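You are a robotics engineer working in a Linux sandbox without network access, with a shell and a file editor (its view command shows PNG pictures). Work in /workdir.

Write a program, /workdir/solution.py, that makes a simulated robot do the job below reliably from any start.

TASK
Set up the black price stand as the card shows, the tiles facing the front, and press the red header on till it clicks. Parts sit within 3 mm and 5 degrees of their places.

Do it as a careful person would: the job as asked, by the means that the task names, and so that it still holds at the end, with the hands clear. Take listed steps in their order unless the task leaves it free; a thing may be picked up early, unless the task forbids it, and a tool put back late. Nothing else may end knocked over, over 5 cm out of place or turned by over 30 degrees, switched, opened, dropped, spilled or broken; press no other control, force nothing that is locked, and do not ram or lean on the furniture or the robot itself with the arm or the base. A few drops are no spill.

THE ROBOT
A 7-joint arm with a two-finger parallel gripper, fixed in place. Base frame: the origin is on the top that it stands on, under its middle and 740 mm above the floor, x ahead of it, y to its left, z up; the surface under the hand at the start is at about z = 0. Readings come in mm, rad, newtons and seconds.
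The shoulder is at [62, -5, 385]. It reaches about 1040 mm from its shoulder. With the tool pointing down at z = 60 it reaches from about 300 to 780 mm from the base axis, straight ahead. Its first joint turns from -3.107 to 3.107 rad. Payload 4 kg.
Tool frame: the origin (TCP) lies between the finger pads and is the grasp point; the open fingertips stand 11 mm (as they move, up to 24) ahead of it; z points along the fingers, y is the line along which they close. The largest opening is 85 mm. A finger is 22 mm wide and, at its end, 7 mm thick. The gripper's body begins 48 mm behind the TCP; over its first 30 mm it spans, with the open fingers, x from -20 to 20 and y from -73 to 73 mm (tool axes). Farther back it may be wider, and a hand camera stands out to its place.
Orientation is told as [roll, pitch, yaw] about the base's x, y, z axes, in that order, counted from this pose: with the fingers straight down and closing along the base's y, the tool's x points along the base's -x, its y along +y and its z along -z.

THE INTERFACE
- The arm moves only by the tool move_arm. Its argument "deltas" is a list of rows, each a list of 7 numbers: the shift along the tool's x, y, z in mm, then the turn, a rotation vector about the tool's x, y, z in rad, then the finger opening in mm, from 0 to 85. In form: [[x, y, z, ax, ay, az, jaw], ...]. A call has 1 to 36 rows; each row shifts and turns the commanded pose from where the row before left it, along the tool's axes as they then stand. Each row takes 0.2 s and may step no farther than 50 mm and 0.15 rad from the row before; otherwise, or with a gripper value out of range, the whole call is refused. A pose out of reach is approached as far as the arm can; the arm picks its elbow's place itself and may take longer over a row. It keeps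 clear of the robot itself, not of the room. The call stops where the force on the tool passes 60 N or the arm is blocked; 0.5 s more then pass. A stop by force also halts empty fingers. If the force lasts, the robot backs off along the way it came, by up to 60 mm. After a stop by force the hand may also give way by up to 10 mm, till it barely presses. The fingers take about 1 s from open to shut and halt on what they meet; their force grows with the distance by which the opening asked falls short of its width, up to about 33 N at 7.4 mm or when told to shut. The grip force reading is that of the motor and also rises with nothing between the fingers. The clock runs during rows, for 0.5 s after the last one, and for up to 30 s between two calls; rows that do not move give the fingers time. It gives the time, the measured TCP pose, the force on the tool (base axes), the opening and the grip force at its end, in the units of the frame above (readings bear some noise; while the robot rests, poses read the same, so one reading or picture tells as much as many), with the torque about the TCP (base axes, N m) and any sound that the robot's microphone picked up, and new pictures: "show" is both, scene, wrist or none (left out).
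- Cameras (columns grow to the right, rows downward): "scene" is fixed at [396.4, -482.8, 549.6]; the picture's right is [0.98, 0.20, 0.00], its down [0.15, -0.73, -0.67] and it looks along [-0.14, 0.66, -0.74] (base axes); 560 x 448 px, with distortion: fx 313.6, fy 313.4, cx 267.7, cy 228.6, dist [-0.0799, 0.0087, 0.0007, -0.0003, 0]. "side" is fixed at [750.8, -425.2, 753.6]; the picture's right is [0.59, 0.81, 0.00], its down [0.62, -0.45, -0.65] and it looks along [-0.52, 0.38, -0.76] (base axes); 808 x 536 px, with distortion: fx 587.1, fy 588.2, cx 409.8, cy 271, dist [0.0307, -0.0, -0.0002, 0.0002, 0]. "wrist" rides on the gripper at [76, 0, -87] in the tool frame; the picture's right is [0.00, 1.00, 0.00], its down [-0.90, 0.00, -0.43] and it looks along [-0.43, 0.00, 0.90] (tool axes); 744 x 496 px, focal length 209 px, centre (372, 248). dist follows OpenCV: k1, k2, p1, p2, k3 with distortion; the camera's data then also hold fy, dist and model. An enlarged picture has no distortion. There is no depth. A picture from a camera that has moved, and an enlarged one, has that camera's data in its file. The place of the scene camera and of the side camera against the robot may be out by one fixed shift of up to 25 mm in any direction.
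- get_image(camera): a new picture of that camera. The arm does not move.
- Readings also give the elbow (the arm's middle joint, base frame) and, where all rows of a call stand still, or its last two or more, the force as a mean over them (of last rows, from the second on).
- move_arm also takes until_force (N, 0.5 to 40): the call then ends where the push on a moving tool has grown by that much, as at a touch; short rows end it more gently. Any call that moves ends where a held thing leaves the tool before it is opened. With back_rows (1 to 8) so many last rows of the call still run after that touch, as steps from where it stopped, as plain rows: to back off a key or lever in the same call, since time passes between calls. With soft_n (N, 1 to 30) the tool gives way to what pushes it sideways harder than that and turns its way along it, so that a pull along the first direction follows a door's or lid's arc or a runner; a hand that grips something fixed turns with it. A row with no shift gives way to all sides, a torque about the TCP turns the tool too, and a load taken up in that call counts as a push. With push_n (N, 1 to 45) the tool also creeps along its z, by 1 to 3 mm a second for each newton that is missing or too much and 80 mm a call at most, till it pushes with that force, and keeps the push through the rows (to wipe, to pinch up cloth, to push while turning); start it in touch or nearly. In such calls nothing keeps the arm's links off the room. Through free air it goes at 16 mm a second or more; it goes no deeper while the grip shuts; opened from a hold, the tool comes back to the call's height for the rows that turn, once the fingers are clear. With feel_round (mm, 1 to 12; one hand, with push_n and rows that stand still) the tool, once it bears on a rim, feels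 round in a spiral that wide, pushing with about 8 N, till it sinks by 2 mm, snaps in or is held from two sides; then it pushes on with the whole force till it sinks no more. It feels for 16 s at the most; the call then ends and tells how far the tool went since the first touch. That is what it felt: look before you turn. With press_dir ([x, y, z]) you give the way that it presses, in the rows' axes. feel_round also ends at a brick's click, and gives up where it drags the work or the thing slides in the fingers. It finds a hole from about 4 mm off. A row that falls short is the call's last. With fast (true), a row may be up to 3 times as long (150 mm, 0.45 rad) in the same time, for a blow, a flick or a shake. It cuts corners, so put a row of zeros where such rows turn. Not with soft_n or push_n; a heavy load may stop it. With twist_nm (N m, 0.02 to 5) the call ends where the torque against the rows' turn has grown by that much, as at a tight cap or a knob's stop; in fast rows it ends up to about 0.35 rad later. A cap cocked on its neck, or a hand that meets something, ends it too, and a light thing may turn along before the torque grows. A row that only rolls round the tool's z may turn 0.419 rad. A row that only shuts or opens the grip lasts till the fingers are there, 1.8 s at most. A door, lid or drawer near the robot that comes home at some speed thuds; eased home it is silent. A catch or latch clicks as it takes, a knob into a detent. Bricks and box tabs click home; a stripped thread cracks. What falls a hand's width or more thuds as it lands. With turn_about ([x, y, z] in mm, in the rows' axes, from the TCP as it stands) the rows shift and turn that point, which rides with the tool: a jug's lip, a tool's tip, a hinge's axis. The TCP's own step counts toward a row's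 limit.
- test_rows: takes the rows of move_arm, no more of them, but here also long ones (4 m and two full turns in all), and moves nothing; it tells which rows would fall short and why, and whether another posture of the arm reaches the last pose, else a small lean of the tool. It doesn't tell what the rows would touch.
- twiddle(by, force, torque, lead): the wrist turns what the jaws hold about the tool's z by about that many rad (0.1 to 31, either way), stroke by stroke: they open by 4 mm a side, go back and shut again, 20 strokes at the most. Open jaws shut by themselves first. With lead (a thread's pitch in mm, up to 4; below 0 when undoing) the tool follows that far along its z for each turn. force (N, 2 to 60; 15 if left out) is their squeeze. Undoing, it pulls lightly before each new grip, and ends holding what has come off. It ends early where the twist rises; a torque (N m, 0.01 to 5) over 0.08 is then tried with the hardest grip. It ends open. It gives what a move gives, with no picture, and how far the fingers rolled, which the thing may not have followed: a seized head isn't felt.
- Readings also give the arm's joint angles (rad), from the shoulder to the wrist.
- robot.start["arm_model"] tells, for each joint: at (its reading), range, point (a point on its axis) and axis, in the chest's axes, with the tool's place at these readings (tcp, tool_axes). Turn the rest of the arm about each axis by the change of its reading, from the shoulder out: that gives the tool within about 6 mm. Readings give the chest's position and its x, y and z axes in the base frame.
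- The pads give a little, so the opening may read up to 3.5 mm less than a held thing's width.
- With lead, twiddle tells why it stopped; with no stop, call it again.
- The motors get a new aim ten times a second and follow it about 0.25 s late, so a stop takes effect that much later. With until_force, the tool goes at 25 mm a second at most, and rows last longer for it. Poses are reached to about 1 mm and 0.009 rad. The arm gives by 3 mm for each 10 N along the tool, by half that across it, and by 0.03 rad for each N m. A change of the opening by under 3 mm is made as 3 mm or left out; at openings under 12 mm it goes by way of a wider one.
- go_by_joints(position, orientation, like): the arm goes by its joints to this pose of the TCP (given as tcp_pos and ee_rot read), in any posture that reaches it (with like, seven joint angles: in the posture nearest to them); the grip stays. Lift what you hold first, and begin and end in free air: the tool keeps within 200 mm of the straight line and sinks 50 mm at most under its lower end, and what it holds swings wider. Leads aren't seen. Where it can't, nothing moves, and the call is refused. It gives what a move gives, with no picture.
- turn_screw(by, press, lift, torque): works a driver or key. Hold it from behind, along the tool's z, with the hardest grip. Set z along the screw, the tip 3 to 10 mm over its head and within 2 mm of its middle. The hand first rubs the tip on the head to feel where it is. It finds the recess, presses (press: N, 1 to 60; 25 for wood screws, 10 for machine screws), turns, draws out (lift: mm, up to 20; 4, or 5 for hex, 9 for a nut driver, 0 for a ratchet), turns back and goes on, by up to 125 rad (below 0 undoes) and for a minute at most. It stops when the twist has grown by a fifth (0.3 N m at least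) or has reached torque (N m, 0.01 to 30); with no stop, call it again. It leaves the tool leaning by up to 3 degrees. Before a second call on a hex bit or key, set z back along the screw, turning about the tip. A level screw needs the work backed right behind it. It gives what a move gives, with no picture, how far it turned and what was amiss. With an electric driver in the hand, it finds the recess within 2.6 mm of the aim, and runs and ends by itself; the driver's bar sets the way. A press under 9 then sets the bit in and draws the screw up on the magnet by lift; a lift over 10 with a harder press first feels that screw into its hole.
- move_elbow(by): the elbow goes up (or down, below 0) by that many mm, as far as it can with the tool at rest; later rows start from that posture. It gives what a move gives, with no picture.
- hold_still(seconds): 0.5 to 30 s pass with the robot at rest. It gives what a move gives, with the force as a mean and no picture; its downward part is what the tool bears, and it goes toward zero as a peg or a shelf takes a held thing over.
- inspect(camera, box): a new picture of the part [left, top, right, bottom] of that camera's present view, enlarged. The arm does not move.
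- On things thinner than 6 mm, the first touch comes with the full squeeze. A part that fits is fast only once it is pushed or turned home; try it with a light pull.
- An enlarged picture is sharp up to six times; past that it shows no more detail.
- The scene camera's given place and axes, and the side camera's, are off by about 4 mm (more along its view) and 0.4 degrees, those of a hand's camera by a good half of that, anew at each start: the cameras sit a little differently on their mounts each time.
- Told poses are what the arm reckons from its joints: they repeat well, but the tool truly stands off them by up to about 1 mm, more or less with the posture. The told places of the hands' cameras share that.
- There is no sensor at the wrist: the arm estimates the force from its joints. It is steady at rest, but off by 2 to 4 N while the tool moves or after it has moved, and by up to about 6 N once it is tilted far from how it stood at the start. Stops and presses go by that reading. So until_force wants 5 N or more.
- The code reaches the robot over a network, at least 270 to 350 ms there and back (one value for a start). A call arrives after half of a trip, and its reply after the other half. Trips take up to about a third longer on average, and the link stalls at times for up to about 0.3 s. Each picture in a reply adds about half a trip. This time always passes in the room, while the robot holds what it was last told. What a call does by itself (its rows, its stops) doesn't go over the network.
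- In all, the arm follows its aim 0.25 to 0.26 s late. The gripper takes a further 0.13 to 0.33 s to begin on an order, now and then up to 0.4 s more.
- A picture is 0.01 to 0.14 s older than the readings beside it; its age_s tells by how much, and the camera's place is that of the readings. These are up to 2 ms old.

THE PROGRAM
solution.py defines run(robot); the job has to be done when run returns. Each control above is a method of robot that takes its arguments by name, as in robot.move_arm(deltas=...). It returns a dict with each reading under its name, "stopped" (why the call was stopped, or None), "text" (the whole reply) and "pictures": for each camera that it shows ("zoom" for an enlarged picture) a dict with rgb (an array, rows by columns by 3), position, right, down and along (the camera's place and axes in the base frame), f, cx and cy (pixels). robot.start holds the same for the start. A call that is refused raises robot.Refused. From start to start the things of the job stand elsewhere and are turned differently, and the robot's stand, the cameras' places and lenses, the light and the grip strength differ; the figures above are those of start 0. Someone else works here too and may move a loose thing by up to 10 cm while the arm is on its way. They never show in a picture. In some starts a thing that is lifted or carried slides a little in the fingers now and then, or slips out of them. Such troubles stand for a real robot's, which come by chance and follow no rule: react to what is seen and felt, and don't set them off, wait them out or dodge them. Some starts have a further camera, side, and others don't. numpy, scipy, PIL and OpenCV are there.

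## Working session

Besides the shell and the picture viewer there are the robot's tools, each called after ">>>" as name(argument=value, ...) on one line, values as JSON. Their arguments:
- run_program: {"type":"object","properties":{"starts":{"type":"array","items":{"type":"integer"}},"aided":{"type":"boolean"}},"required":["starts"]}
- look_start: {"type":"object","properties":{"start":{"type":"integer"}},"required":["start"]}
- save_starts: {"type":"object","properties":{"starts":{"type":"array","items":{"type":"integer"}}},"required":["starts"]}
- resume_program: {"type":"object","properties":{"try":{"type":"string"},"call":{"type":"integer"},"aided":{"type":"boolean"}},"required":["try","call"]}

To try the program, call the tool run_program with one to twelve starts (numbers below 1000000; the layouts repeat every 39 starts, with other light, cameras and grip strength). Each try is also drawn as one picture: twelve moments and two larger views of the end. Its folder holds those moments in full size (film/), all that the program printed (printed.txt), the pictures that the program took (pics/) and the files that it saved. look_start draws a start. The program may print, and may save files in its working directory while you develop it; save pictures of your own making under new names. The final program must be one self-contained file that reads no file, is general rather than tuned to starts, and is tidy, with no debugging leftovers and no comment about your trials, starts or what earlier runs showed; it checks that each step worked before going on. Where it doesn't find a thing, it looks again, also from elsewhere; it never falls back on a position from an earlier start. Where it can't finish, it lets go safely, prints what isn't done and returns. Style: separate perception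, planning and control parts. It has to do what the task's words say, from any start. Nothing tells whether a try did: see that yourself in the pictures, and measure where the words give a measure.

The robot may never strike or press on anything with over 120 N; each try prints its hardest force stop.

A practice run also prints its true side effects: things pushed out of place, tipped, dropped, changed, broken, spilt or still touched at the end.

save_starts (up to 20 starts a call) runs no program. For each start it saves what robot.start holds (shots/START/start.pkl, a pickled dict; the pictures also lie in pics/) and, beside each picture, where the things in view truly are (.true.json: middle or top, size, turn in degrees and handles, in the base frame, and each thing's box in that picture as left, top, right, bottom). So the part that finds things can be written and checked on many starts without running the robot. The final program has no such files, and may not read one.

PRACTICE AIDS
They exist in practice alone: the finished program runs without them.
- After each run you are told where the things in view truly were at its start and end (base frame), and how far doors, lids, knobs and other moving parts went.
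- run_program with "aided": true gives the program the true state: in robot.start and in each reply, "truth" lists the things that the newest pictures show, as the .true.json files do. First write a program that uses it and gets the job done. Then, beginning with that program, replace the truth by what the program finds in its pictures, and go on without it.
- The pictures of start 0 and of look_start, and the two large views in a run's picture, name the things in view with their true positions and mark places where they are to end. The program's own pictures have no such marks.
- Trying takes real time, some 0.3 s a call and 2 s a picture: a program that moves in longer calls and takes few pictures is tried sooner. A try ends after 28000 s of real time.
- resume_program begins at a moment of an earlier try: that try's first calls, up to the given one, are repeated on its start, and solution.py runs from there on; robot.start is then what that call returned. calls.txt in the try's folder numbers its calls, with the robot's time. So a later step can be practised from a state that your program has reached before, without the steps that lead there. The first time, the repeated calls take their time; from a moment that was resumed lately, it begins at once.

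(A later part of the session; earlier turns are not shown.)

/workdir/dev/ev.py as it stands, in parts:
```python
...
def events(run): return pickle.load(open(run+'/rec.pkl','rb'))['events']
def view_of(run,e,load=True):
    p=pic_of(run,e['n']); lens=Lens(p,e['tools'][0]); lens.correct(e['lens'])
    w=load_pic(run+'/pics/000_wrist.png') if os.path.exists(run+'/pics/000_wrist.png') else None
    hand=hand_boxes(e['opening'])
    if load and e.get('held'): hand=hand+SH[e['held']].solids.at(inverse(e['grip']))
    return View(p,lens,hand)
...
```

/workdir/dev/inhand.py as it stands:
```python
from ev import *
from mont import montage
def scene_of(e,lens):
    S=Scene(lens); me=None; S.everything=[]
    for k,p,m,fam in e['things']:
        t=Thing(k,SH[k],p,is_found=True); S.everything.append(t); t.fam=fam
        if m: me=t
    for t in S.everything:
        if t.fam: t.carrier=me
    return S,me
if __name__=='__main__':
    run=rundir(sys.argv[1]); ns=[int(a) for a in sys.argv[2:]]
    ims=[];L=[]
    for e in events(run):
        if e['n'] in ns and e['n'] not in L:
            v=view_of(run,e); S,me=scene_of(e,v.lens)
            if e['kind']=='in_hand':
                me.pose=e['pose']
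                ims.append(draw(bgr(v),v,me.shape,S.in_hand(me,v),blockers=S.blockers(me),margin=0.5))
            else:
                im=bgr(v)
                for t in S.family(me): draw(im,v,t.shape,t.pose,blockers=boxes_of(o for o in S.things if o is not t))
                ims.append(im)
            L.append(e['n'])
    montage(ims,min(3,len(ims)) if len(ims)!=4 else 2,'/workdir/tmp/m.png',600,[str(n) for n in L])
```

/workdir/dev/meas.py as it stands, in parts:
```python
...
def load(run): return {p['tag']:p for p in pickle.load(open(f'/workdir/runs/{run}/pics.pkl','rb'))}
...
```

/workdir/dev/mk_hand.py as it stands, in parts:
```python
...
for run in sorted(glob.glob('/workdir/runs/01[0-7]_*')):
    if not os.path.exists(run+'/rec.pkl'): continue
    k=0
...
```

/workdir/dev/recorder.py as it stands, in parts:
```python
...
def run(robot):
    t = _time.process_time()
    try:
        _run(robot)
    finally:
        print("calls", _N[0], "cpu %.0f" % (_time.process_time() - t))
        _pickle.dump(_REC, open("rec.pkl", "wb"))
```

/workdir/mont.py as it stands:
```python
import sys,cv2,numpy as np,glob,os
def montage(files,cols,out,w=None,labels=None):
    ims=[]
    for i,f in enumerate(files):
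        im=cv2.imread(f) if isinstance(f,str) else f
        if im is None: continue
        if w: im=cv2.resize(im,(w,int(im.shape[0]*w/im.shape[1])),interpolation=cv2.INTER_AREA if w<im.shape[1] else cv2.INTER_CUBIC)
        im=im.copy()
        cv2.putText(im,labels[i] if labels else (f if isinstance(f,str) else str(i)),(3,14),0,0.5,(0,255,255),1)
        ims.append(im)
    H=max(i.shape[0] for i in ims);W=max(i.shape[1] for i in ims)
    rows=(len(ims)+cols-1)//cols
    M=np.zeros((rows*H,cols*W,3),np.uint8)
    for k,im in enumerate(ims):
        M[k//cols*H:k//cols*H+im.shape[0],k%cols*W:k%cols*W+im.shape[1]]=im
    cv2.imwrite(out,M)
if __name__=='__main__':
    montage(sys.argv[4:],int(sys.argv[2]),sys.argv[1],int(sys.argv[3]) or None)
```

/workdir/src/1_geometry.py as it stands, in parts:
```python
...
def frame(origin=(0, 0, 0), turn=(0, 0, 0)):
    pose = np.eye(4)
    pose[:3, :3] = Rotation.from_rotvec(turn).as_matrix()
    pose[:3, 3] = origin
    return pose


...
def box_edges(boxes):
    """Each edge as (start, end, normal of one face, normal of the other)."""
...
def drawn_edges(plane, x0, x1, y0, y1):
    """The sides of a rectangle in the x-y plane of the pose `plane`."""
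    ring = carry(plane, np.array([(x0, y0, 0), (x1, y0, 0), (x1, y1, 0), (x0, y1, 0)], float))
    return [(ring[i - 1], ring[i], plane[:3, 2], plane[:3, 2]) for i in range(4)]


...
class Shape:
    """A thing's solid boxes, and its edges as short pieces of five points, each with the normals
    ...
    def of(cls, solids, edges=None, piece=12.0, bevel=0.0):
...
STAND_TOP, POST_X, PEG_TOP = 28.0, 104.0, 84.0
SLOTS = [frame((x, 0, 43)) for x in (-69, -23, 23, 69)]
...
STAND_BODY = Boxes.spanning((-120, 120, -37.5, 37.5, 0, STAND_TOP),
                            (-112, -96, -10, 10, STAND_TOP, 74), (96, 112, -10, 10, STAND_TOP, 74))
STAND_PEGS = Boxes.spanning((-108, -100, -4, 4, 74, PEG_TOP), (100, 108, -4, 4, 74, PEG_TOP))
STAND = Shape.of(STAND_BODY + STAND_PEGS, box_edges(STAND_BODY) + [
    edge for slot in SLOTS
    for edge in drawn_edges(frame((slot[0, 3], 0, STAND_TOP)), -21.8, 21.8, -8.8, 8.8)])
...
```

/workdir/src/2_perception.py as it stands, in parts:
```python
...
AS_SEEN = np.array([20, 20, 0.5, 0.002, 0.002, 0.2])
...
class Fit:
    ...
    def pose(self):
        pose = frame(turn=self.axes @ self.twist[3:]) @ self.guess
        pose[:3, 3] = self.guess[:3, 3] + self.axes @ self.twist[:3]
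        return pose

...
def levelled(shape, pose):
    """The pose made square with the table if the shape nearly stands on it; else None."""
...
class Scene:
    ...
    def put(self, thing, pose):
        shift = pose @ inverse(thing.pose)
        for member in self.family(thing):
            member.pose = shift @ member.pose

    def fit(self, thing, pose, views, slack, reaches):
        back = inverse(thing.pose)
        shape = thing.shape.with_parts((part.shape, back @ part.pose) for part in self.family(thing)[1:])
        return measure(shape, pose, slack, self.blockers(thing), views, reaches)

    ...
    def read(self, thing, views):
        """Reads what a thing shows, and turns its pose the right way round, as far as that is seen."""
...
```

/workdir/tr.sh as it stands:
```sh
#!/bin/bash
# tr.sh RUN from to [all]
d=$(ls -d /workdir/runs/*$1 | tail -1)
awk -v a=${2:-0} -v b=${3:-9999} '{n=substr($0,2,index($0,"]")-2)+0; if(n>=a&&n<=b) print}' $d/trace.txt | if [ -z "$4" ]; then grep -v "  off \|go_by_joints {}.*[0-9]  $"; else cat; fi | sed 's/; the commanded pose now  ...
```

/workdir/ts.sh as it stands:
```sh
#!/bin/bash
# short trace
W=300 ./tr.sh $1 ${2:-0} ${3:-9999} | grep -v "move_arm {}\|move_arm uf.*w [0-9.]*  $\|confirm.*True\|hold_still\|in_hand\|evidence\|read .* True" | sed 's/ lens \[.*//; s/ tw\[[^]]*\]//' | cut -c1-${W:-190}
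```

>>> run_program(starts=[2,4,5,12,13,16], aided=true)

```text
start 2: the program ran to its end; ended at 1602 s after 479 calls; force stops 0; side effects: none; picture: runs/020_start2/film.png
truly, at the start (base frame, mm): price stand middle [425.0, -189.0, 42.0], turned -164.0 degrees; currency tile middle [616.0, -197.0, 39.0], turned 152.0 degrees; number two tile middle [717.0, -160.0, 39.0], turned 152.0 degrees; number six tile middle [194.0, -203.0, 39.0], turned 169.0 degrees; number two tile middle [108.0, -268.0, 39.0], turned 169.0 degrees; sale header middle [415.0, -329.0, 11.0], turned 166.0 degrees; number nine tile middle [653.0, -126.0, 39.0], turned 152.0 degrees
truly, at the end (base frame, mm): price stand middle [424.0, -189.0, 42.0], turned -164.0 degrees; currency tile middle [490.0, -170.0, 43.0], turned -164.0 degrees; number two tile middle [446.0, -183.0, 43.0], turned -164.0 degrees; number six tile middle [402.0, -196.0, 43.0], turned -164.0 degrees; number two tile middle [358.0, -208.0, 43.0], turned -164.0 degrees; sale header middle [424.0, -189.0, 92.0], turned -164.0 degrees; number nine tile middle [653.0, -126.0, 39.0], turned 152.0 degrees; number nine tile middle [179.0, -281.0, 39.0], turned 169.0 degrees; number three tile middle [679.0, -231.0, 39.0], turned 152.0 degrees; tile holder middle [666.0, -178.0, 9.0], turned 152.0 degrees; price change card middle [395.0, -493.0, 133.0], turned 178.0 degrees; tile holder middle [151.0, -235.0, 9.0], turned 169.0 degrees; number four tile middle [123.0, -189.0, 39.0], turned 169.0 degrees
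Trying again, as the tile slipped out of the fingers.
Trying again, as the tile slipped out of the fingers.
Trying again, as the tile did not come to rest in its place.
Trying again, as the tile slipped out of the fingers.
Trying again, as the tile slipped out of the fingers.
Trying again, as the tile slipped out of the fingers.
Trying again, as the hand fell short: None.
Trying again, as the tile slipped out of the fingers.
Trying again, as the tile slipped out of the fingers.
Trying again, as the header slipped out of the fingers.
The price stand is set up as the card shows, and the header has clicked on.
calls 478 cpu 410

start 4: the program ran to its end; ended at 769 s after 278 calls; force stops 0; side effects: none; picture: runs/020_start4/film.png
truly, at the start (base frame, mm): price stand middle [521.0, 121.0, 42.0], turned -146.0 degrees; currency tile middle [741.0, 231.0, 39.0], turned -106.0 degrees; number two tile middle [685.0, 323.0, 39.0], turned -106.0 degrees; number six tile middle [292.0, -36.0, 39.0], turned -116.0 degrees; number two tile middle [333.0, -135.0, 39.0], turned -116.0 degrees; sale header middle [589.0, 54.0, 18.0], turned -132.0 degrees
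truly, at the end (base frame, mm): price stand middle [521.0, 121.0, 42.0], turned -146.0 degrees; currency tile middle [578.0, 160.0, 43.0], turned -146.0 degrees; number two tile middle [540.0, 134.0, 43.0], turned -146.0 degrees; number six tile middle [502.0, 109.0, 43.0], turned -146.0 degrees; number two tile middle [464.0, 83.0, 43.0], turned -146.0 degrees; sale header middle [521.0, 121.0, 92.0], turned 34.0 degrees; number nine tile middle [664.0, 254.0, 39.0], turned -107.0 degrees; price change card middle [705.0, -42.0, 133.0], turned -131.0 degrees; number nine tile middle [363.0, -70.0, 39.0], turned -116.0 degrees; tile holder middle [712.0, 277.0, 9.0], turned -107.0 degrees; number three tile middle [761.0, 300.0, 39.0], turned -107.0 degrees; tile holder middle [312.0, -85.0, 9.0], turned -116.0 degrees; number four tile middle [260.0, -100.0, 39.0], turned -116.0 degrees
Trying again, as the tile slipped out of the fingers.
Trying again, as the tile slipped out of the fingers.
Trying again, as the tile slipped out of the fingers.
Trying again, as the tile slipped out of the fingers.
Trying again, as the header slipped out of the fingers.
The price stand is set up as the card shows, and the header has clicked on.
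calls 278 cpu 92

start 5: the program ran to its end; ended at 495 s after 63 calls; force stops 0; side effects: none; picture: runs/020_start5/film.png
truly, at the start (base frame, mm): price stand middle [346.0, 76.0, 42.0], turned -39.0 degrees; currency tile middle [188.0, 348.0, 39.0], turned -17.0 degrees; number two tile middle [95.0, 293.0, 39.0], turned -17.0 degrees; number six tile middle [410.0, -174.0, 39.0], turned -41.0 degrees; number two tile middle [516.0, -162.0, 39.0], turned -41.0 degrees; sale header middle [374.0, 173.0, 18.0], turned -48.0 degrees; price change card middle [529.0, 233.0, 133.0], turned -39.0 degrees; number nine tile middle [164.0, 272.0, 39.0], turned -17.0 degrees
truly, at the end (base frame, mm): price stand middle [346.0, 76.0, 42.0], turned -39.0 degrees; currency tile middle [188.0, 348.0, 39.0], turned -17.0 degrees; number two tile middle [89.0, 205.0, 7.0], turned -30.0 degrees; number six tile middle [410.0, -174.0, 39.0], turned -41.0 degrees; number two tile middle [516.0, -162.0, 39.0], turned -41.0 degrees; sale header middle [374.0, 173.0, 18.0], turned -48.0 degrees; number nine tile middle [164.0, 272.0, 39.0], turned -17.0 degrees; price change card middle [529.0, 233.0, 133.0], turned -39.0 degrees; tile holder middle [142.0, 320.0, 9.0], turned -17.0 degrees; number three tile middle [119.0, 369.0, 39.0], turned -17.0 degrees
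Trying again, as the tile slipped out of the fingers.
Trying again, as no way to take hold of the tile.
Trying again, as no way to take hold of the tile.
Trying again, as no way to take hold of the tile.
Trying again, as no way to take hold of the tile.
Trying again, as no way to take hold of the tile.
Trying again, as no way to take hold of the tile.
Trying again, as no way to take hold of the tile.
Trying again, as no way to take hold of the tile.
Trying again, as no way to take hold of the tile.
Trying again, as no way to take hold of the tile.
Trying again, as no way to take hold of the tile.
Stopped, as no way to take hold of the tile: 4 of the tiles still to be set, the header not pressed on.
calls 63 cpu 389

start 12: the program ran to its end; ended at 1146 s after 348 calls; force stops 0; side effects: none; picture: runs/020_start12/film.png
truly, at the start (base frame, mm): price stand middle [403.0, -255.0, 42.0], turned -2.0 degrees; currency tile middle [619.0, -434.0, 39.0], turned -175.0 degrees; number two tile middle [683.0, -348.0, 39.0], turned -175.0 degrees; number six tile middle [107.0, -215.0, 39.0], turned 158.0 degrees; number two tile middle [10.0, -263.0, 39.0], turned 158.0 degrees; sale header middle [334.0, -372.0, 11.0], turned 7.0 degrees
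truly, at the end (base frame, mm): price stand middle [403.0, -255.0, 42.0], turned -2.0 degrees; currency tile middle [334.0, -253.0, 43.0], turned -2.0 degrees; number two tile middle [380.0, -254.0, 43.0], turned -1.0 degrees; number six tile middle [426.0, -255.0, 43.0], turned -2.0 degrees; number two tile middle [472.0, -257.0, 43.0], turned -1.0 degrees; sale header middle [403.0, -255.0, 92.0], turned -2.0 degrees; price change card middle [330.0, -552.0, 133.0], turned 177.0 degrees; number nine tile middle [611.0, -355.0, 39.0], turned -175.0 degrees; tile holder middle [651.0, -391.0, 9.0], turned -175.0 degrees; number three tile middle [691.0, -428.0, 39.0], turned -175.0 degrees; number nine tile middle [77.0, -289.0, 39.0], turned 158.0 degrees; tile holder middle [59.0, -239.0, 9.0], turned 158.0 degrees; number four tile middle [40.0, -188.0, 39.0], turned 158.0 degrees
Trying again, as the tile slipped out of the fingers.
Trying again, as the tile slipped out of the fingers.
Trying again, as the tile slipped out of the fingers.
Trying again, as the tile slipped out of the fingers.
Trying again, as the header slipped out of the fingers.
The price stand is set up as the card shows, and the header has clicked on.
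calls 347 cpu 230

start 13: the program ran to its end; ended at 1358 s after 429 calls; force stops 0; side effects: none; picture: runs/020_start13/film.png
truly, at the start (base frame, mm): price stand middle [489.0, 187.0, 42.0], turned -147.0 degrees; currency tile middle [721.0, 333.0, 39.0], turned -99.0 degrees; number two tile middle [654.0, 417.0, 39.0], turned -99.0 degrees; number six tile middle [350.0, 16.0, 39.0], turned -149.0 degrees; number two tile middle [329.0, -90.0, 39.0], turned -149.0 degrees; sale header middle [560.0, 102.0, 11.0], turned 42.0 degrees; number nine tile middle [391.0, -53.0, 39.0], turned -149.0 degrees; tile holder middle [339.0, -37.0, 9.0], turned -149.0 degrees; number four tile middle [288.0, -21.0, 39.0], turned -149.0 degrees
truly, at the end (base frame, mm): price stand middle [489.0, 187.0, 42.0], turned -147.0 degrees; currency tile middle [547.0, 225.0, 43.0], turned -146.0 degrees; number two tile middle [508.0, 199.0, 43.0], turned -147.0 degrees; number six tile middle [470.0, 174.0, 43.0], turned -147.0 degrees; number two tile middle [432.0, 149.0, 43.0], turned -147.0 degrees; sale header middle [489.0, 187.0, 92.0], turned 33.0 degrees; number nine tile middle [642.0, 346.0, 39.0], turned -99.0 degrees; tile holder middle [687.0, 375.0, 9.0], turned -99.0 degrees; number nine tile middle [391.0, -53.0, 39.0], turned -149.0 degrees; number four tile middle [288.0, -21.0, 39.0], turned -149.0 degrees; number three tile middle [733.0, 404.0, 39.0], turned -99.0 degrees; tile holder middle [339.0, -37.0, 9.0], turned -149.0 degrees; price change card middle [758.0, 52.0, 133.0], turned -140.0 degrees
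Trying again, as the tile slipped out of the fingers.
Trying again, as the tile slipped out of the fingers.
Trying again, as the tile slipped out of the fingers.
Trying again, as the tile slipped out of the fingers.
Trying again, as the header slipped out of the fingers.
Trying again, as the header is not where it was.
Trying again, as the fingers did not shut on the header.
The price stand is set up as the card shows, and the header has clicked on.
calls 429 cpu 356

start 16: the program ran to its end; ended at 760 s after 288 calls; force stops 0; side effects: none; picture: runs/020_start16/film.png
truly, at the start (base frame, mm): price stand middle [370.0, -191.0, 42.0], turned -8.0 degrees; currency tile middle [607.0, -178.0, 39.0], turned -161.0 degrees; number two tile middle [650.0, -79.0, 39.0], turned -161.0 degrees; number six tile middle [154.0, -183.0, 39.0], turned -180.0 degrees; number two tile middle [83.0, -263.0, 39.0], turned -180.0 degrees; sale header middle [334.0, -284.0, 11.0], turned 1.0 degrees; number nine tile middle [582.0, -102.0, 39.0], turned -161.0 degrees
truly, at the end (base frame, mm): price stand middle [369.0, -191.0, 42.0], turned -8.0 degrees; currency tile middle [301.0, -182.0, 43.0], turned -8.0 degrees; number two tile middle [346.0, -188.0, 43.0], turned -8.0 degrees; number six tile middle [392.0, -194.0, 43.0], turned -8.0 degrees; number two tile middle [438.0, -201.0, 43.0], turned -8.0 degrees; sale header middle [369.0, -191.0, 92.0], turned -8.0 degrees; price change card middle [332.0, -443.0, 133.0], turned -176.0 degrees; number nine tile middle [155.0, -263.0, 39.0], turned -180.0 degrees; tile holder middle [119.0, -223.0, 9.0], turned -180.0 degrees; number nine tile middle [581.0, -103.0, 39.0], turned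 -161.0 degrees; number four tile middle [82.0, -183.0, 39.0], turned -180.0 degrees; tile holder middle [628.0, -129.0, 9.0], turned -161.0 degrees; number three tile middle [675.0, -155.0, 39.0], turned -161.0 degrees
Trying again, as the tile slipped out of the fingers.
Trying again, as the tile slipped out of the fingers.
Trying again, as the tile slipped out of the fingers.
Trying again, as the tile slipped out of the fingers.
Trying again, as the header slipped out of the fingers.
Trying again, as the header is not where it was.
The price stand is set up as the card shows, and the header has clicked on.
calls 288 cpu 97
```

View /workdir/runs/020_start12/film.png

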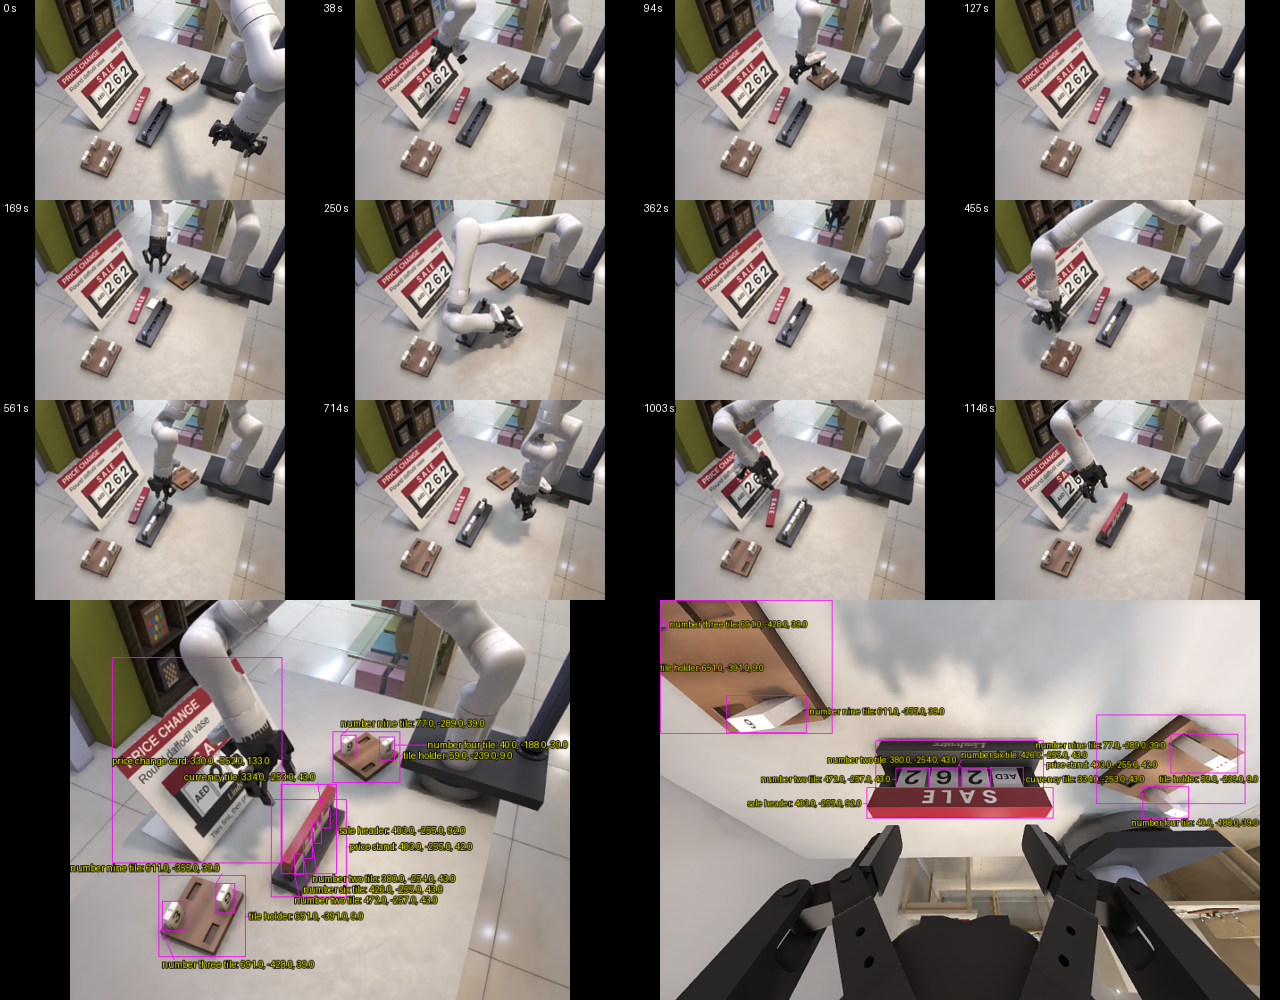

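>>> look_start(start=12)

```text
time: 0.0
tcp_pos: [540.6, 56.6, 270.2]
ee_rot: [0.0, -0.002, -0.002]
force: [0.0, 0.0, 0.0]
wrist_torque: [0.0, 0.0, 0.0]
gripper_width: 85.0
grasp_force: 0.1
joint angles: [-0.471, 0.792, -1.054, 1.562, 0.721, 1.218, 2.426]
elbow: [320.1, -142.0, 684.1]
chest position: [0.0, -0.0, 385.0]
chest axes: [[1.0, -0.0004, 0.0], [0.0004, 1.0, 0.0], [0.0, 0.0, 1.0]]
pictures: runs/021_start12/pics/000_scene.png, runs/021_start12/pics/000_wrist.png, runs/021_start12/pics/000_side.png
```

```bash
cd /workdir && ./ts.sh 020_start2 | grep -n "RECOVER\|move \|put \|LET FALL\|STOP" | grep -v "STOP touch" | cut -c1-170; python3 - <<'EOF'
import json,glob
f=sorted(glob.glob('/workdir/shots/12/pics/*.true.json'))[0]
d=json.load(open(f)); print(d.keys()); print(d['things'][0]); print([ (t['name'],[k for k in t if k not in d['things'][0]]) for t in d['things']])
EOF
```

```text
12:[ 25] move tile (194.4 -202.3 39.0 y169.2 t0.0) -> (403.1 -195.3 43.0 y-163.7 t0.0) cost 2.8 w14 lean 15/15 grip [-5.56  0.   20.75]
13:[ 34]   put tile (194.9 -202.7 135.3 y169.3 t0.1) -> (403.1 -195.3 43.0 y-163.7 t0.0) cost 1.4 w14 lean 15/15 grip [-6.33 -0.19 19.95]
14:[ 38] LET FALL carry (214.7 -202.9 155.7 y-9.3 t164.9)
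15:[ 38] RECOVER the tile slipped out of the fingers
27:[ 58] move tile (183.0 -200.4 36.4 y-10.8 t104.4) -> (490.0 -70.0 20.0 y180.0 t90.0) cost 62.0 w14 lean 14/0 grip [21.48  0.    0.  ]
28:[ 67]   put tile (183.0 -200.9 132.0 y-11.8 t104.4) -> (490.0 -70.0 20.0 y45.0 t90.0) cost 60.1 w14 lean 14/0 grip [21.1  -0.23  1.04]
29:[ 74]     move_arm uf10.0} [490.1 -71.3  42.5] F [-0.2 -0.3  2.6] w 14.1 STOP stopped in row 19: touch 
31:[ 81] move tile (491.3 -70.2 19.9 y38.6 t89.0) -> (403.1 -195.3 43.0 y-163.7 t0.0) cost 9.5 w14 lean 44/45 grip [-13.12   0.    23.12]
32:[ 89]     move_arm uf15.0} [509.1 -52.9 101.4] F [1.9 0.9 0.2] w 0.0 STOP stopped in row 4: the held thing left the tool; the commanded pose is now the measured one 
33:[ 89] RECOVER the tile slipped out of the fingers
36:[103] move tile (485.9 -73.3 20.2 y48.0 t88.7) -> (403.1 -195.3 43.0 y-163.7 t0.0) cost 8.5 w14 lean 59/30 grip [-13.24   0.    22.93]
37:[112]   put tile (486.1 -72.4 124.6 y111.3 t89.9) -> (403.1 -195.3 43.0 y-163.7 t0.0) cost 3.7 w14 lean 60/30 grip [-12.76  -0.15  22.69]
38:[120]     move_arm uf10.0} [ 418.9 -190.8   76. ] F [1.1 0.8 2.6] w 14.1 STOP stopped in row 12: touch 
40:[121] RECOVER the tile did not come to rest in its place
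41:[125]   put tile (405.5 -192.7 168.2 y-163.9 t0.0) -> (405.5 -194.8 42.7 y-163.8 t0.0) cost 3.9 w14 lean 31/31 grip [-15.97  -0.23  31.48]
42:[133]     move_arm uf10.0} [ 418.1 -191.2   75.8] F [1.7 1.1 2.7] w 14.1 STOP stopped in row 18: touch 
43:[136] move tile (108.6 -267.6 39.2 y169.1 t0.1) -> (357.8 -208.5 42.4 y-164.0 t0.1) cost 2.0 w14 lean 0/0 grip [-0.    0.   21.48]
44:[146]   put tile (109.0 -267.8 135.0 y169.3 t0.1) -> (357.8 -208.5 42.4 y-164.0 t0.1) cost 0.3 w14 lean 1/1 grip [-0.96 -0.23 19.95]
45:[150] LET FALL carry (334.0 -214.0 154.3 y13.2 t179.7)
46:[150] RECOVER the tile slipped out of the fingers
49:[162] move tile (247.3 -263.6 7.1 y-11.6 t88.9) -> (490.0 -70.0 7.0 y135.0 t90.0) cost 30.7 w60 lean 1/0 grip [ 0.   21.01  0.  ]
50:[171]   put tile (247.7 -263.1 111.7 y-12.1 t90.0) -> (490.0 -70.0 7.0 y135.0 t90.0) cost 25.4 w60 lean 1/1 grip [-0.2  20.31 -0.31]
51:[173]     go_by_joints {} [ 247.2 -262.9  180. ] F [ 0.9  0.2 -0.8] w 12.3 STOP the held thing left the tool; the commanded pose is now the measured one HEARD thud
52:[173] RECOVER the tile slipped out of the fingers
55:[185] move tile (243.9 -357.7 7.2 y2.0 t91.1) -> (490.0 -70.0 7.0 y0.0 t90.0) cost 29.4 w40 lean 2/0 grip [  0.   -24.64   0.  ]
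56:[194]   put tile (244.0 -357.2 112.2 y2.0 t90.1) -> (490.0 -70.0 7.0 y0.0 t90.0) cost 25.3 w40 lean 1/1 grip [ -0.03 -24.98   0.4 ]
57:[200]     move_arm uf10.0} [490.5 -69.6  32.5] F [0.7 0.9 1.7] w 39.9 STOP stopped in row 19: touch 
58:[203] move tile (491.1 -68.9 7.4 y-0.4 t90.0) -> (370.0 -10.0 30.0 y180.0 t0.0) cost 19.8 w40 lean 30/60 grip [  0.   -21.34  27.32]
59:[212]   put tile (490.3 -68.9 112.3 y-0.4 t89.9) -> (370.0 -10.0 30.0 y180.0 t0.0) cost 12.8 w40 lean 30/60 grip [  0.17 -20.83  27.37]
60:[213]     go_by_joints {} [373.    9.5 159.8] F [3.7 2.6 0.7] w 0.0 STOP the held thing left the tool; the commanded pose is now the measured one HEARD thud
61:[215] RECOVER the tile slipped out of the fingers
64:[229] move tile (367.8 53.0 7.4 y-145.3 t90.6) -> (370.0 -10.0 30.0 y-45.0 t0.0) cost 22.0 w40 lean 31/60 grip [ 0.   21.34 12.32]
65:[238]   put tile (366.7 53.8 112.2 y-145.8 t89.9) -> (370.0 -10.0 30.0 y-45.0 t0.0) cost 12.5 w40 lean 30/60 grip [ 0.2  20.36 13.43]
66:[245]     move_arm uf10.0} [384.4   4.5  44.4] F [2.2 1.8 2.9] w 39.9 STOP stopped in row 18: touch 
67:[248] move tile (370.1 -9.5 30.5 y-45.2 t0.1) -> (357.8 -208.5 42.4 y-164.0 t0.1) cost 1.2 w14 lean 0/0 grip [-0.    0.   21.48]
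68:[258]   put tile (370.0 -10.9 135.4 y-45.2 t0.2) -> (357.8 -208.5 42.4 y-164.0 t0.1) cost 0.3 w14 lean 1/1 grip [ 0.36  0.18 20.76]
69:[267]     move_arm uf10.0} [ 357.6 -208.8   76.8] F [-0.9  1.1  0.1] w 14.1 STOP stopped in row 7: touch 
71:[270] RECOVER the hand fell short: None
72:[273] move tile (616.1 -196.5 39.0 y152.0 t0.0) -> (491.2 -170.7 42.7 y-164.2 t0.1) cost 0.5 w14 lean 0/0 grip [-0.    0.   21.48]
73:[285] LET FALL lift (614.8 -195.6 178.2 y-28.1 t179.7)
74:[285] RECOVER the tile slipped out of the fingers
77:[297] move tile (615.5 -195.6 38.6 y153.3 t1.4) -> (491.2 -170.7 42.7 y-164.2 t0.1) cost 0.5 w14 lean 1/0 grip [-0.    0.   21.48]
78:[306]   put tile (615.6 -196.9 135.4 y151.4 t1.4) -> (491.2 -170.7 42.7 y-164.2 t0.1) cost 0.3 w14 lean 2/1 grip [-0.71 -0.2  20.47]
79:[315]     move_arm uf10.0} [ 490.9 -170.6   72. ] F [-0.1  1.3  1. ] w 14.1 STOP stopped in row 18: touch 
80:[318] move tile (717.1 -159.6 39.1 y151.9 t0.1) -> (445.4 -182.7 42.7 y-164.1 t0.0) cost 0.5 w14 lean 0/0 grip [-0.    0.   26.48]
81:[327]   put tile (716.8 -160.0 135.7 y151.7 t0.3) -> (445.4 -182.7 42.7 y-164.1 t0.0) cost 0.3 w14 lean 0/0 grip [-0.64 -0.17 25.87]
82:[331] LET FALL carry (525.0 -176.0 160.9 y3.1 t179.7)
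83:[331] RECOVER the tile slipped out of the fingers
86:[343] move tile (609.3 -309.7 7.3 y-85.8 t88.7) -> (490.0 -70.0 7.0 y0.0 t90.0) cost 29.4 w40 lean 2/0 grip [  0.   -24.64   0.  ]
87:[352]   put tile (609.8 -309.3 112.5 y-86.1 t90.0) -> (490.0 -70.0 7.0 y0.0 t90.0) cost 25.3 w40 lean 0/0 grip [ -0.17 -24.62   1.15]
88:[359]     move_arm uf10.0} [490.5 -68.3  32.2] F [-1.7  1.   2.2] w 39.9 STOP stopped in row 19: touch 
89:[362] move tile (491.5 -69.3 7.5 y-0.3 t90.0) -> (370.0 -10.0 30.0 y180.0 t0.0) cost 19.7 w40 lean 30/60 grip [  0.   -21.34  27.32]
90:[371]   put tile (491.5 -68.6 112.4 y-0.5 t89.9) -> (370.0 -10.0 30.0 y180.0 t0.0) cost 12.8 w40 lean 30/60 grip [  0.08 -20.53  27.25]
91:[377]     move_arm uf10.0} [369.9  10.8  57.8] F [2.2 3.6 3.2] w 39.9 STOP stopped in row 19: touch 
92:[380] move tile (370.1 -8.7 30.2 y179.9 t0.0) -> (445.4 -182.7 42.7 y-164.1 t0.0) cost 1.3 w14 lean 0/0 grip [-0.    0.   21.48]
93:[390]   put tile (369.6 -10.3 135.8 y179.9 t0.1) -> (445.4 -182.7 42.7 y-164.1 t0.0) cost 0.3 w14 lean 1/1 grip [-0.67 -0.21 20.51]
94:[398]     move_arm uf10.0} [ 446.  -182.7   64. ] F [-2.   0.4  2.9] w 14.1 STOP stopped in row 18: touch 
95:[403] move header (414.6 -328.0 11.0 y-14.1 t90.0) -> (370.0 -10.0 114.0 y135.0 t90.0) cost 25.4 w36 lean 30/60 grip [ 12.56 -21.76   0.  ]
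96:[412]   put header (414.3 -328.3 116.5 y-14.2 t90.0) -> (370.0 -10.0 114.0 y135.0 t90.0) cost 20.6 w36 lean 30/60 grip [ 12.42 -21.22  -0.01]
97:[416] LET FALL carry (416.3 -255.9 159.5 y138.2 t157.4)
98:[416] RECOVER the header slipped out of the fingers
101:[428] move header (391.9 -318.6 11.0 y153.0 t90.0) -> (370.0 -10.0 114.0 y45.0 t90.0) cost 25.4 w36 lean 30/60 grip [-12.56 -21.76   0.  ]
102:[437]   put header (391.4 -317.8 116.6 y153.0 t90.1) -> (370.0 -10.0 114.0 y45.0 t90.0) cost 20.7 w36 lean 30/60 grip [-12.49 -21.53   0.01]
103:[444]     move_arm uf10.0} [386.1 -25.9 129.9] F [-1.5  3.3  2.2] w 36.0 STOP stopped in row 19: touch 
104:[447] move header (371.1 -10.4 113.6 y6.8 t90.0) -> (424.0 -189.0 91.7 y-164.0 t0.0) cost 8.9 w22 lean 60/30 grip [-10.62   0.    18.39]
105:[457]   put header (371.0 -10.0 219.5 y7.8 t89.9) -> (424.0 -189.0 91.7 y-164.0 t0.0) cost 2.8 w22 lean 60/30 grip [-9.99  0.14 18.65]
106:[465]     move_arm uf10.0} [ 435.  -186.   122.9] F [-0.1  1.8  3.3] w 21.9 STOP stopped in row 17: touch 
107:[473]     move_arm uf30} [ 423.7 -188.4  133.7] F [-1.7  1.8  2.5] w 0.0 STOP stopped in row 18: touch HEARD snap
dict_keys(['time_s', 'things'])
{'name': 'price stand', 'centre': [403.0, -255.0, 42.0], 'size': [240.0, 75.0, 84.0], 'yaw': -2.0, 'tilt': 0, 'foot_top_z': [0.0, 84.0], 'box': [225, 219, 309, 332]}
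[('price stand', []), ('currency tile', []), ('number two tile', []), ('number six tile', []), ('number two tile', []), ('sale header', [])]
```

View /workdir/runs/021_start12/pics/000_scene.png

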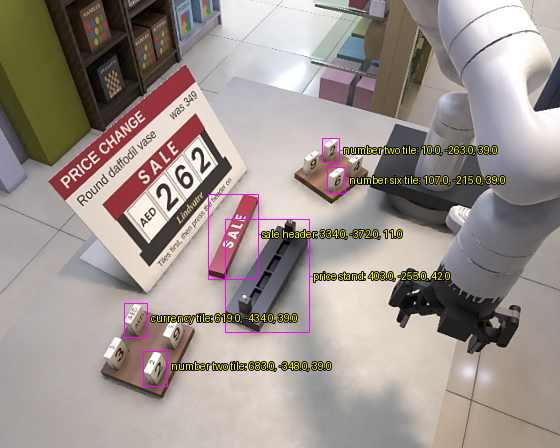

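```bash
cd /workdir && ./tr.sh 020_start2 112 135 | cut -c1-170; ./tr.sh 020_start2 264 271 all| cut -c1-170
```

```text
[112] in_hand tile moved [-0.63 -0.08 -0.15] 0.1 wide: m1.00/20 tw[ 0.86 -0.06  0.8   0.06 -0.84  0.06] err[0.1 -1.8 1.3 y-15.1 tilt90]
[112]   put tile (486.1 -72.4 124.6 y111.3 t89.9) -> (403.1 -195.3 43.0 y-163.7 t0.0) cost 3.7 w14 lean 60/30 grip [-12.76  -0.15  22.69]
[114] confirm stand True (425.4 -189.1 -0.4 y-163.7 t0.0) m1.00/74 tw[ 0.21 -0.21 -0.41 -0.   -0.   -0.01] err[-0.4 0.2 -0.4 y0.3 tilt0]
[115] in_hand tile moved [ 0.12 -0.01 -0.16] 0.1 wide: m1.00/19 tw[-0.64 -0.01  0.28 -0.01  0.37  0.01] err[-1.9 -0.5 0.5 y-0.1 tilt0]
[116]     move_arm uf15.0} [ 415.9 -191.8   87.9] F [0.8 1.9 3.4] w 14.1  
[117] confirm stand True (427.6 -188.4 -0.2 y-163.8 t0.0) m0.94/49 tw[ 2.16  0.68 -0.25 -0.   -0.04 -0.04] err[-2.6 0.1 -0.2 y0.2 tilt0]
[118] in_hand tile moved [ 0.08  0.02 -0.03] 0.0 wide: m1.00/19 tw[-0.54 -0.01  0.29 -0.01  0.35  0.01] err[-1.3 -0.6 0.6 y-0.1 tilt0]
[119]     move_arm uf15.0} [ 417.6 -190.5   85.3] F [0.6 1.8 3.1] w 14.1  
[120]     move_arm uf10.0} [ 418.9 -190.8   76. ] F [1.1 0.8 2.6] w 14.1 STOP stopped in row 12: touch 
[121]     move_arm {'push_n': 10.0, 'feel_round': 4, 'press_dir': [0.5012130046737978, -0.0017306467294809225, 0.8653222109756348]} [ 418.3 -191.    75.5] F [ 1.3 -2.   8
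[121] RECOVER the tile did not come to rest in its place
[122]     move_arm uf20} [ 417.1 -188.6  131.9] F [-0.1  0.3 -0.6] w 14.1  
[123]     move_arm uf20} [ 417.1 -189.3  191.5] F [ 0.9  1.9 -0.6] w 14.1  
[125] in_hand tile moved [ 2.79 -0.02 -9.03] 0.6 wide: m1.00/21 tw[-2.7   0.02 -4.07  0.04  0.58 -0.01] err[-1.0 -0.3 0.2 y0.1 tilt0]
[125]   put tile (405.5 -192.7 168.2 y-163.9 t0.0) -> (405.5 -194.8 42.7 y-163.8 t0.0) cost 3.9 w14 lean 31/31 grip [-15.97  -0.23  31.48]
[127] confirm stand True (427.0 -188.7 -0.4 y-164.0 t0.0) m0.99/72 tw[-0.61 -0.31 -0.43 -0.    0.02 -0.18] err[-3.2 -0.4 -0.4 y0.0 tilt0]
[128] in_hand tile moved [0.07 0.   0.02] 0.1 wide: m1.00/21 tw[-0.23 -0.    0.09 -0.02 -0.1   0.02] err[-1.2 -0.3 0.5 y-0.0 tilt1]
[129]     move_arm uf15.0} [ 420.2 -190.4   95.9] F [1.7 1.6 1.6] w 14.1  
[130] confirm stand True (424.1 -189.5 -0.6 y-164.0 t0.0) m0.96/54 tw[-2.86 -0.81 -0.59  0.   -0.04 -0.02] err[-0.2 -0.4 -0.6 y0.0 tilt0]
[131] in_hand tile moved [0.02 0.01 0.02] 0.0 wide: m1.00/21 tw[-0.03 -0.   -0.   -0.01 -0.08  0.  ] err[-1.3 0.0 0.2 y-0.0 tilt1]
[132]     move_arm uf15.0} [ 417.8 -191.1   94.1] F [2.3 1.2 1.5] w 14.1  
[133]     move_arm uf10.0} [ 418.1 -191.2   75.8] F [1.7 1.1 2.7] w 14.1 STOP stopped in row 18: touch 
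[134]     move_arm {} [ 418.1 -191.2   75.8] F [1.  0.7 2.1] w 30.0  
[135]     move_arm uf10.0} [ 454.6 -180.2  140.4] F [0.6 2.1 0.2] w 30.0  
[264] confirm stand True (424.8 -189.5 -0.3 y-164.2 t0.1) m0.93/44 tw[-0.01 -0.38 -0.26 -0.01  0.05 -0.23] err[-0.9 -0.3 -0.3 y-0.2 tilt0]
[265] in_hand tile moved [ 0.05 -0.1   2.16] 0.1 wide: m1.00/16 tw[-0.3   0.01 -0.    0.   -2.21 -0.  ] err[0.8 -0.1 3.2 y0.1 tilt0]
[266]     move_arm uf15.0} [ 358.8 -208.7   80.6] F [-0.5  1.   1.3] w 14.1  
[266]         off [ 0.05 -0.4  -0.49] [ 0.03 -0.26 -0.16]
[267]     move_arm uf10.0} [ 357.6 -208.8   76.8] F [-0.9  1.1  0.1] w 14.1 STOP stopped in row 7: touch 
[267]         off [-1.15 -0.5  28.71] [ 0.   -0.15 -0.16]
[268]     move_arm {'push_n': 10.0, 'feel_round': 4, 'press_dir': [-0.003999989333341865, 0.0039999573334698665, 0.9999840000853332]} [ 356.8 -208.2   64.5] F [-4.3 -1.7 
[269]     move_arm {} [ 356.7 -208.    64.6] F [-0.6  0.1  0.7] w 30.0  
[270]     move_arm uf10.0} [ 357.3 -206.9  135.5] F [ 1.4  0.1 -0.4] w 30.0  
[270]         off [ 0.31  0.86 -4.  ] [ 0.   -0.    0.06]
[270] RECOVER the hand fell short: None
[271]     move_arm uf20} [ 358.  -205.2  192.4] F [-1.3 -0.4 -0.2] w 30.0  
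[271]         off [ 0.55  1.35 -3.1 ] [0. 0. 0.]
```

```bash
cd /workdir && python3 - <<'EOF'
import re
s=open('dev/inhand.py').read()
s=s.replace("if e['n'] in ns and e['n'] not in L:","if e['n'] in ns and e['n'] not in L:")
open('dev/inhand.py','w').write(s)
EOF
python3 dev/inhand.py 020_start2 114 117 127 130
```

```text
(no output)
```

View /workdir/tmp/m.png

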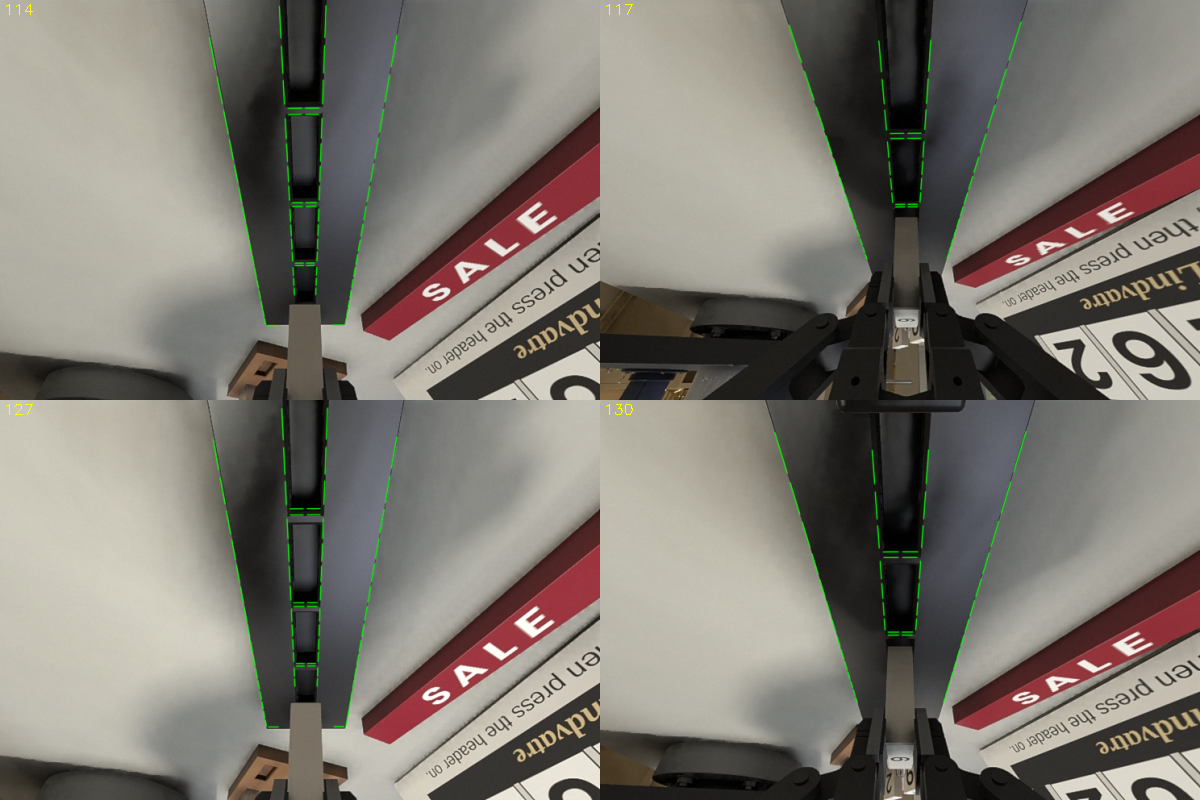

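```bash
cd /workdir/dev && cat > t_conf.py <<'EOF'
from inhand import *
from multiprocessing import Pool
NOENDS=Shape.of(STAND_BODY + STAND_PEGS, box_edges(STAND_BODY) + [edge for slot in SLOTS for edge in drawn_edges(frame((slot[0, 3], 0, STAND_TOP)), -21.8, 21.8, -8.8, 8.8)[1::2]])
TIGHT=np.array([0.7,0.7,0.5,0.002,0.002,0.01])
def one(run):
    out=[]; first=None
    for e in events(run):
        if e['shape']!='stand' or not e.get('truth'): continue
        if e['kind']!='confirm' or 'things' not in e: continue
        if first is None: first=e['pose']
        t=[t for t in e['truth'] if 'stand' in t['name']]
        if not t or np.linalg.norm(np.array(t[0]['centre'][:2])-first[:2,3])>3: continue
        v=view_of(run,e); S,me=scene_of(e,v.lens)
        S.put(me,first); row=[]
        for shape,slack,reaches in ((STAND,AS_SEEN,(6,3,1.5,1)),(NOENDS,AS_SEEN,(6,3,1.5,1)),(STAND,TIGHT,(1.5,1)),(NOENDS,TIGHT,(2,1.5,1)),(STAND,TIGHT,(4,1.5,1))):
            me.shape=shape
            f=S.fit(me,levelled(STAND,first),[v],slack,reaches)
            row.append([*((f.pose[:3,3]-t[0]['centre'])@first[:3,:2]),f.match,f.seen,*((f.pose-first)[:3,3]@first[:3,:2])])
        out.append((run[-11:],e['n'],np.array(row)))
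    return out
if __name__=='__main__':
    cv2.setNumThreads(1)
    runs=[r for r in sorted(glob.glob('/workdir/runs/0[12][04567]_*')) if os.path.exists(r+'/rec.pkl') and r.split('/')[-1][:3] in('014','016','017','020')]
    with Pool(2) as p: data=sum(p.map(one,runs),[])
    A=np.array([d[2] for d in data]); print(A.shape)
    for k in range(A.shape[1]):
        print(k,'x',np.percentile(np.abs(A[:,k,4]),[50,90,97,100]),'y',np.percentile(np.abs(A[:,k,5]),[50,90,97,100]),'ex',np.percentile(np.abs(A[:,k,0]),[50,90,97,100]),'m',np.percentile(A[:,k,2],[0,3,10,50]))
    for n,k,r in data:
        if np.abs(r[:,4]).max()>1.6: print(n,k,r[:,4],r[:,2])
EOF
OMP_NUM_THREADS=1 python3 t_conf.py
```

```text
(307, 5, 6)
0 x [0.26 1.44 2.17 4.76] y [0.3  0.78 1.05 1.46] ex [0.33 1.47 2.48 5.39] m [0.   0.8  0.91 0.98]
1 x [0.3  1.12 2.02 3.  ] y [0.3  0.78 1.02 1.48] ex [0.33 1.3  2.39 2.94] m [0.   0.79 0.91 0.99]
2 x [0.16 0.53 1.12 1.71] y [0.24 0.67 0.95 1.42] ex [0.33 1.08 1.82 2.44] m [0.   0.79 0.88 0.98]
3 x [0.21 0.65 1.32 2.04] y [0.26 0.73 0.97 1.43] ex [0.32 1.14 1.85 2.6 ] m [0.   0.79 0.9  0.99]
4 x [0.22 0.83 1.38 2.12] y [0.28 0.75 1.   1.43] ex [0.31 1.08 1.85 2.73] m [0.   0.8  0.9  0.99]
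/014_start7 165 [2.14 2.13 0.93 0.94 0.98] [0.96 0.98 1.   0.98 1.  ]
/014_start7 172 [ 2.65  2.65  1.45  1.57 -0.52] [0.98 0.98 0.93 0.95 0.89]
/014_start7 175 [2.44 2.59 1.31 1.48 1.58] [0.98 1.   1.   0.98 1.  ]
/014_start7 182 [3.06 2.57 1.67 1.68 1.69] [1.   1.   0.98 1.   1.  ]
/014_start7 185 [3.   2.39 1.45 1.78 1.7 ] [0.98 0.98 0.98 0.98 0.98]
/014_start7 192 [ 3.    3.   -0.31  1.89 -0.4 ] [0.98 0.98 0.89 0.98 0.91]
/014_start7 195 [ 2.99  2.99  1.71  2.04 -0.38] [0.98 0.98 0.98 0.98 0.86]
/014_start8 37 [-2.3  -0.3  -0.42 -0.27 -0.53] [0.99 1.   1.   1.   1.  ]
/014_start8 46 [-1.88 -0.68 -0.47 -0.55 -0.56] [0.95 1.   1.   1.   1.  ]
/016_start1 240 [-2.13 -2.45  0.12 -0.16  0.01] [0.88 0.89 0.92 0.92 0.92]
/016_start1 375 [ 1.86  2.06 -0.1  -0.21 -0.24] [0.92 0.92 0.85 0.89 0.87]
/016_start1 378 [1.62 1.73 1.12 1.15 1.2 ] [0.91 0.91 0.89 0.93 0.91]
/016_start1 387 [1.77 1.77 1.21 1.22 1.32] [0.77 0.77 0.82 0.81 0.82]
/016_start1 389 [1.66 1.66 1.22 1.33 1.47] [0.97 0.97 0.98 0.98 0.98]
/016_start1 395 [1.69 1.63 0.14 0.28 1.39] [0.96 0.94 0.81 0.79 0.96]
/016_start1 398 [1.63 1.63 1.17 1.2  1.42] [0.98 0.98 1.   0.98 0.93]
/016_start1 404 [1.77 1.77 1.11 1.25 1.18] [0.95 0.95 0.98 0.97 0.97]
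/016_start1 406 [2.18 2.21 0.47 1.61 2.12] [0.94 0.94 0.7  0.92 0.95]
020_start13 42 [-1.93 -0.97  0.16  0.35  0.2 ] [0.96 0.97 1.   1.   1.  ]
020_start13 72 [-2.12  0.44  0.13  0.44  0.12] [0.92 1.   1.   1.   1.  ]
/020_start2 117 [-2.39 -0.14  0.27 -0.    0.16] [0.94 1.   0.98 1.   0.98]
/020_start2 309 [1.71 1.71 0.74 1.43 1.61] [1.   1.   0.87 0.92 1.  ]
/020_start2 312 [1.74 1.74 1.06 1.52 1.59] [1.  1.  0.9 1.  1. ]
/020_start2 318 [1.9  1.86 0.65 1.18 1.63] [1.   1.   0.92 0.99 0.99]
/020_start4 66 [-4.76  0.04 -0.21  0.   -0.18] [0.98 1.   0.94 1.   0.98]
```

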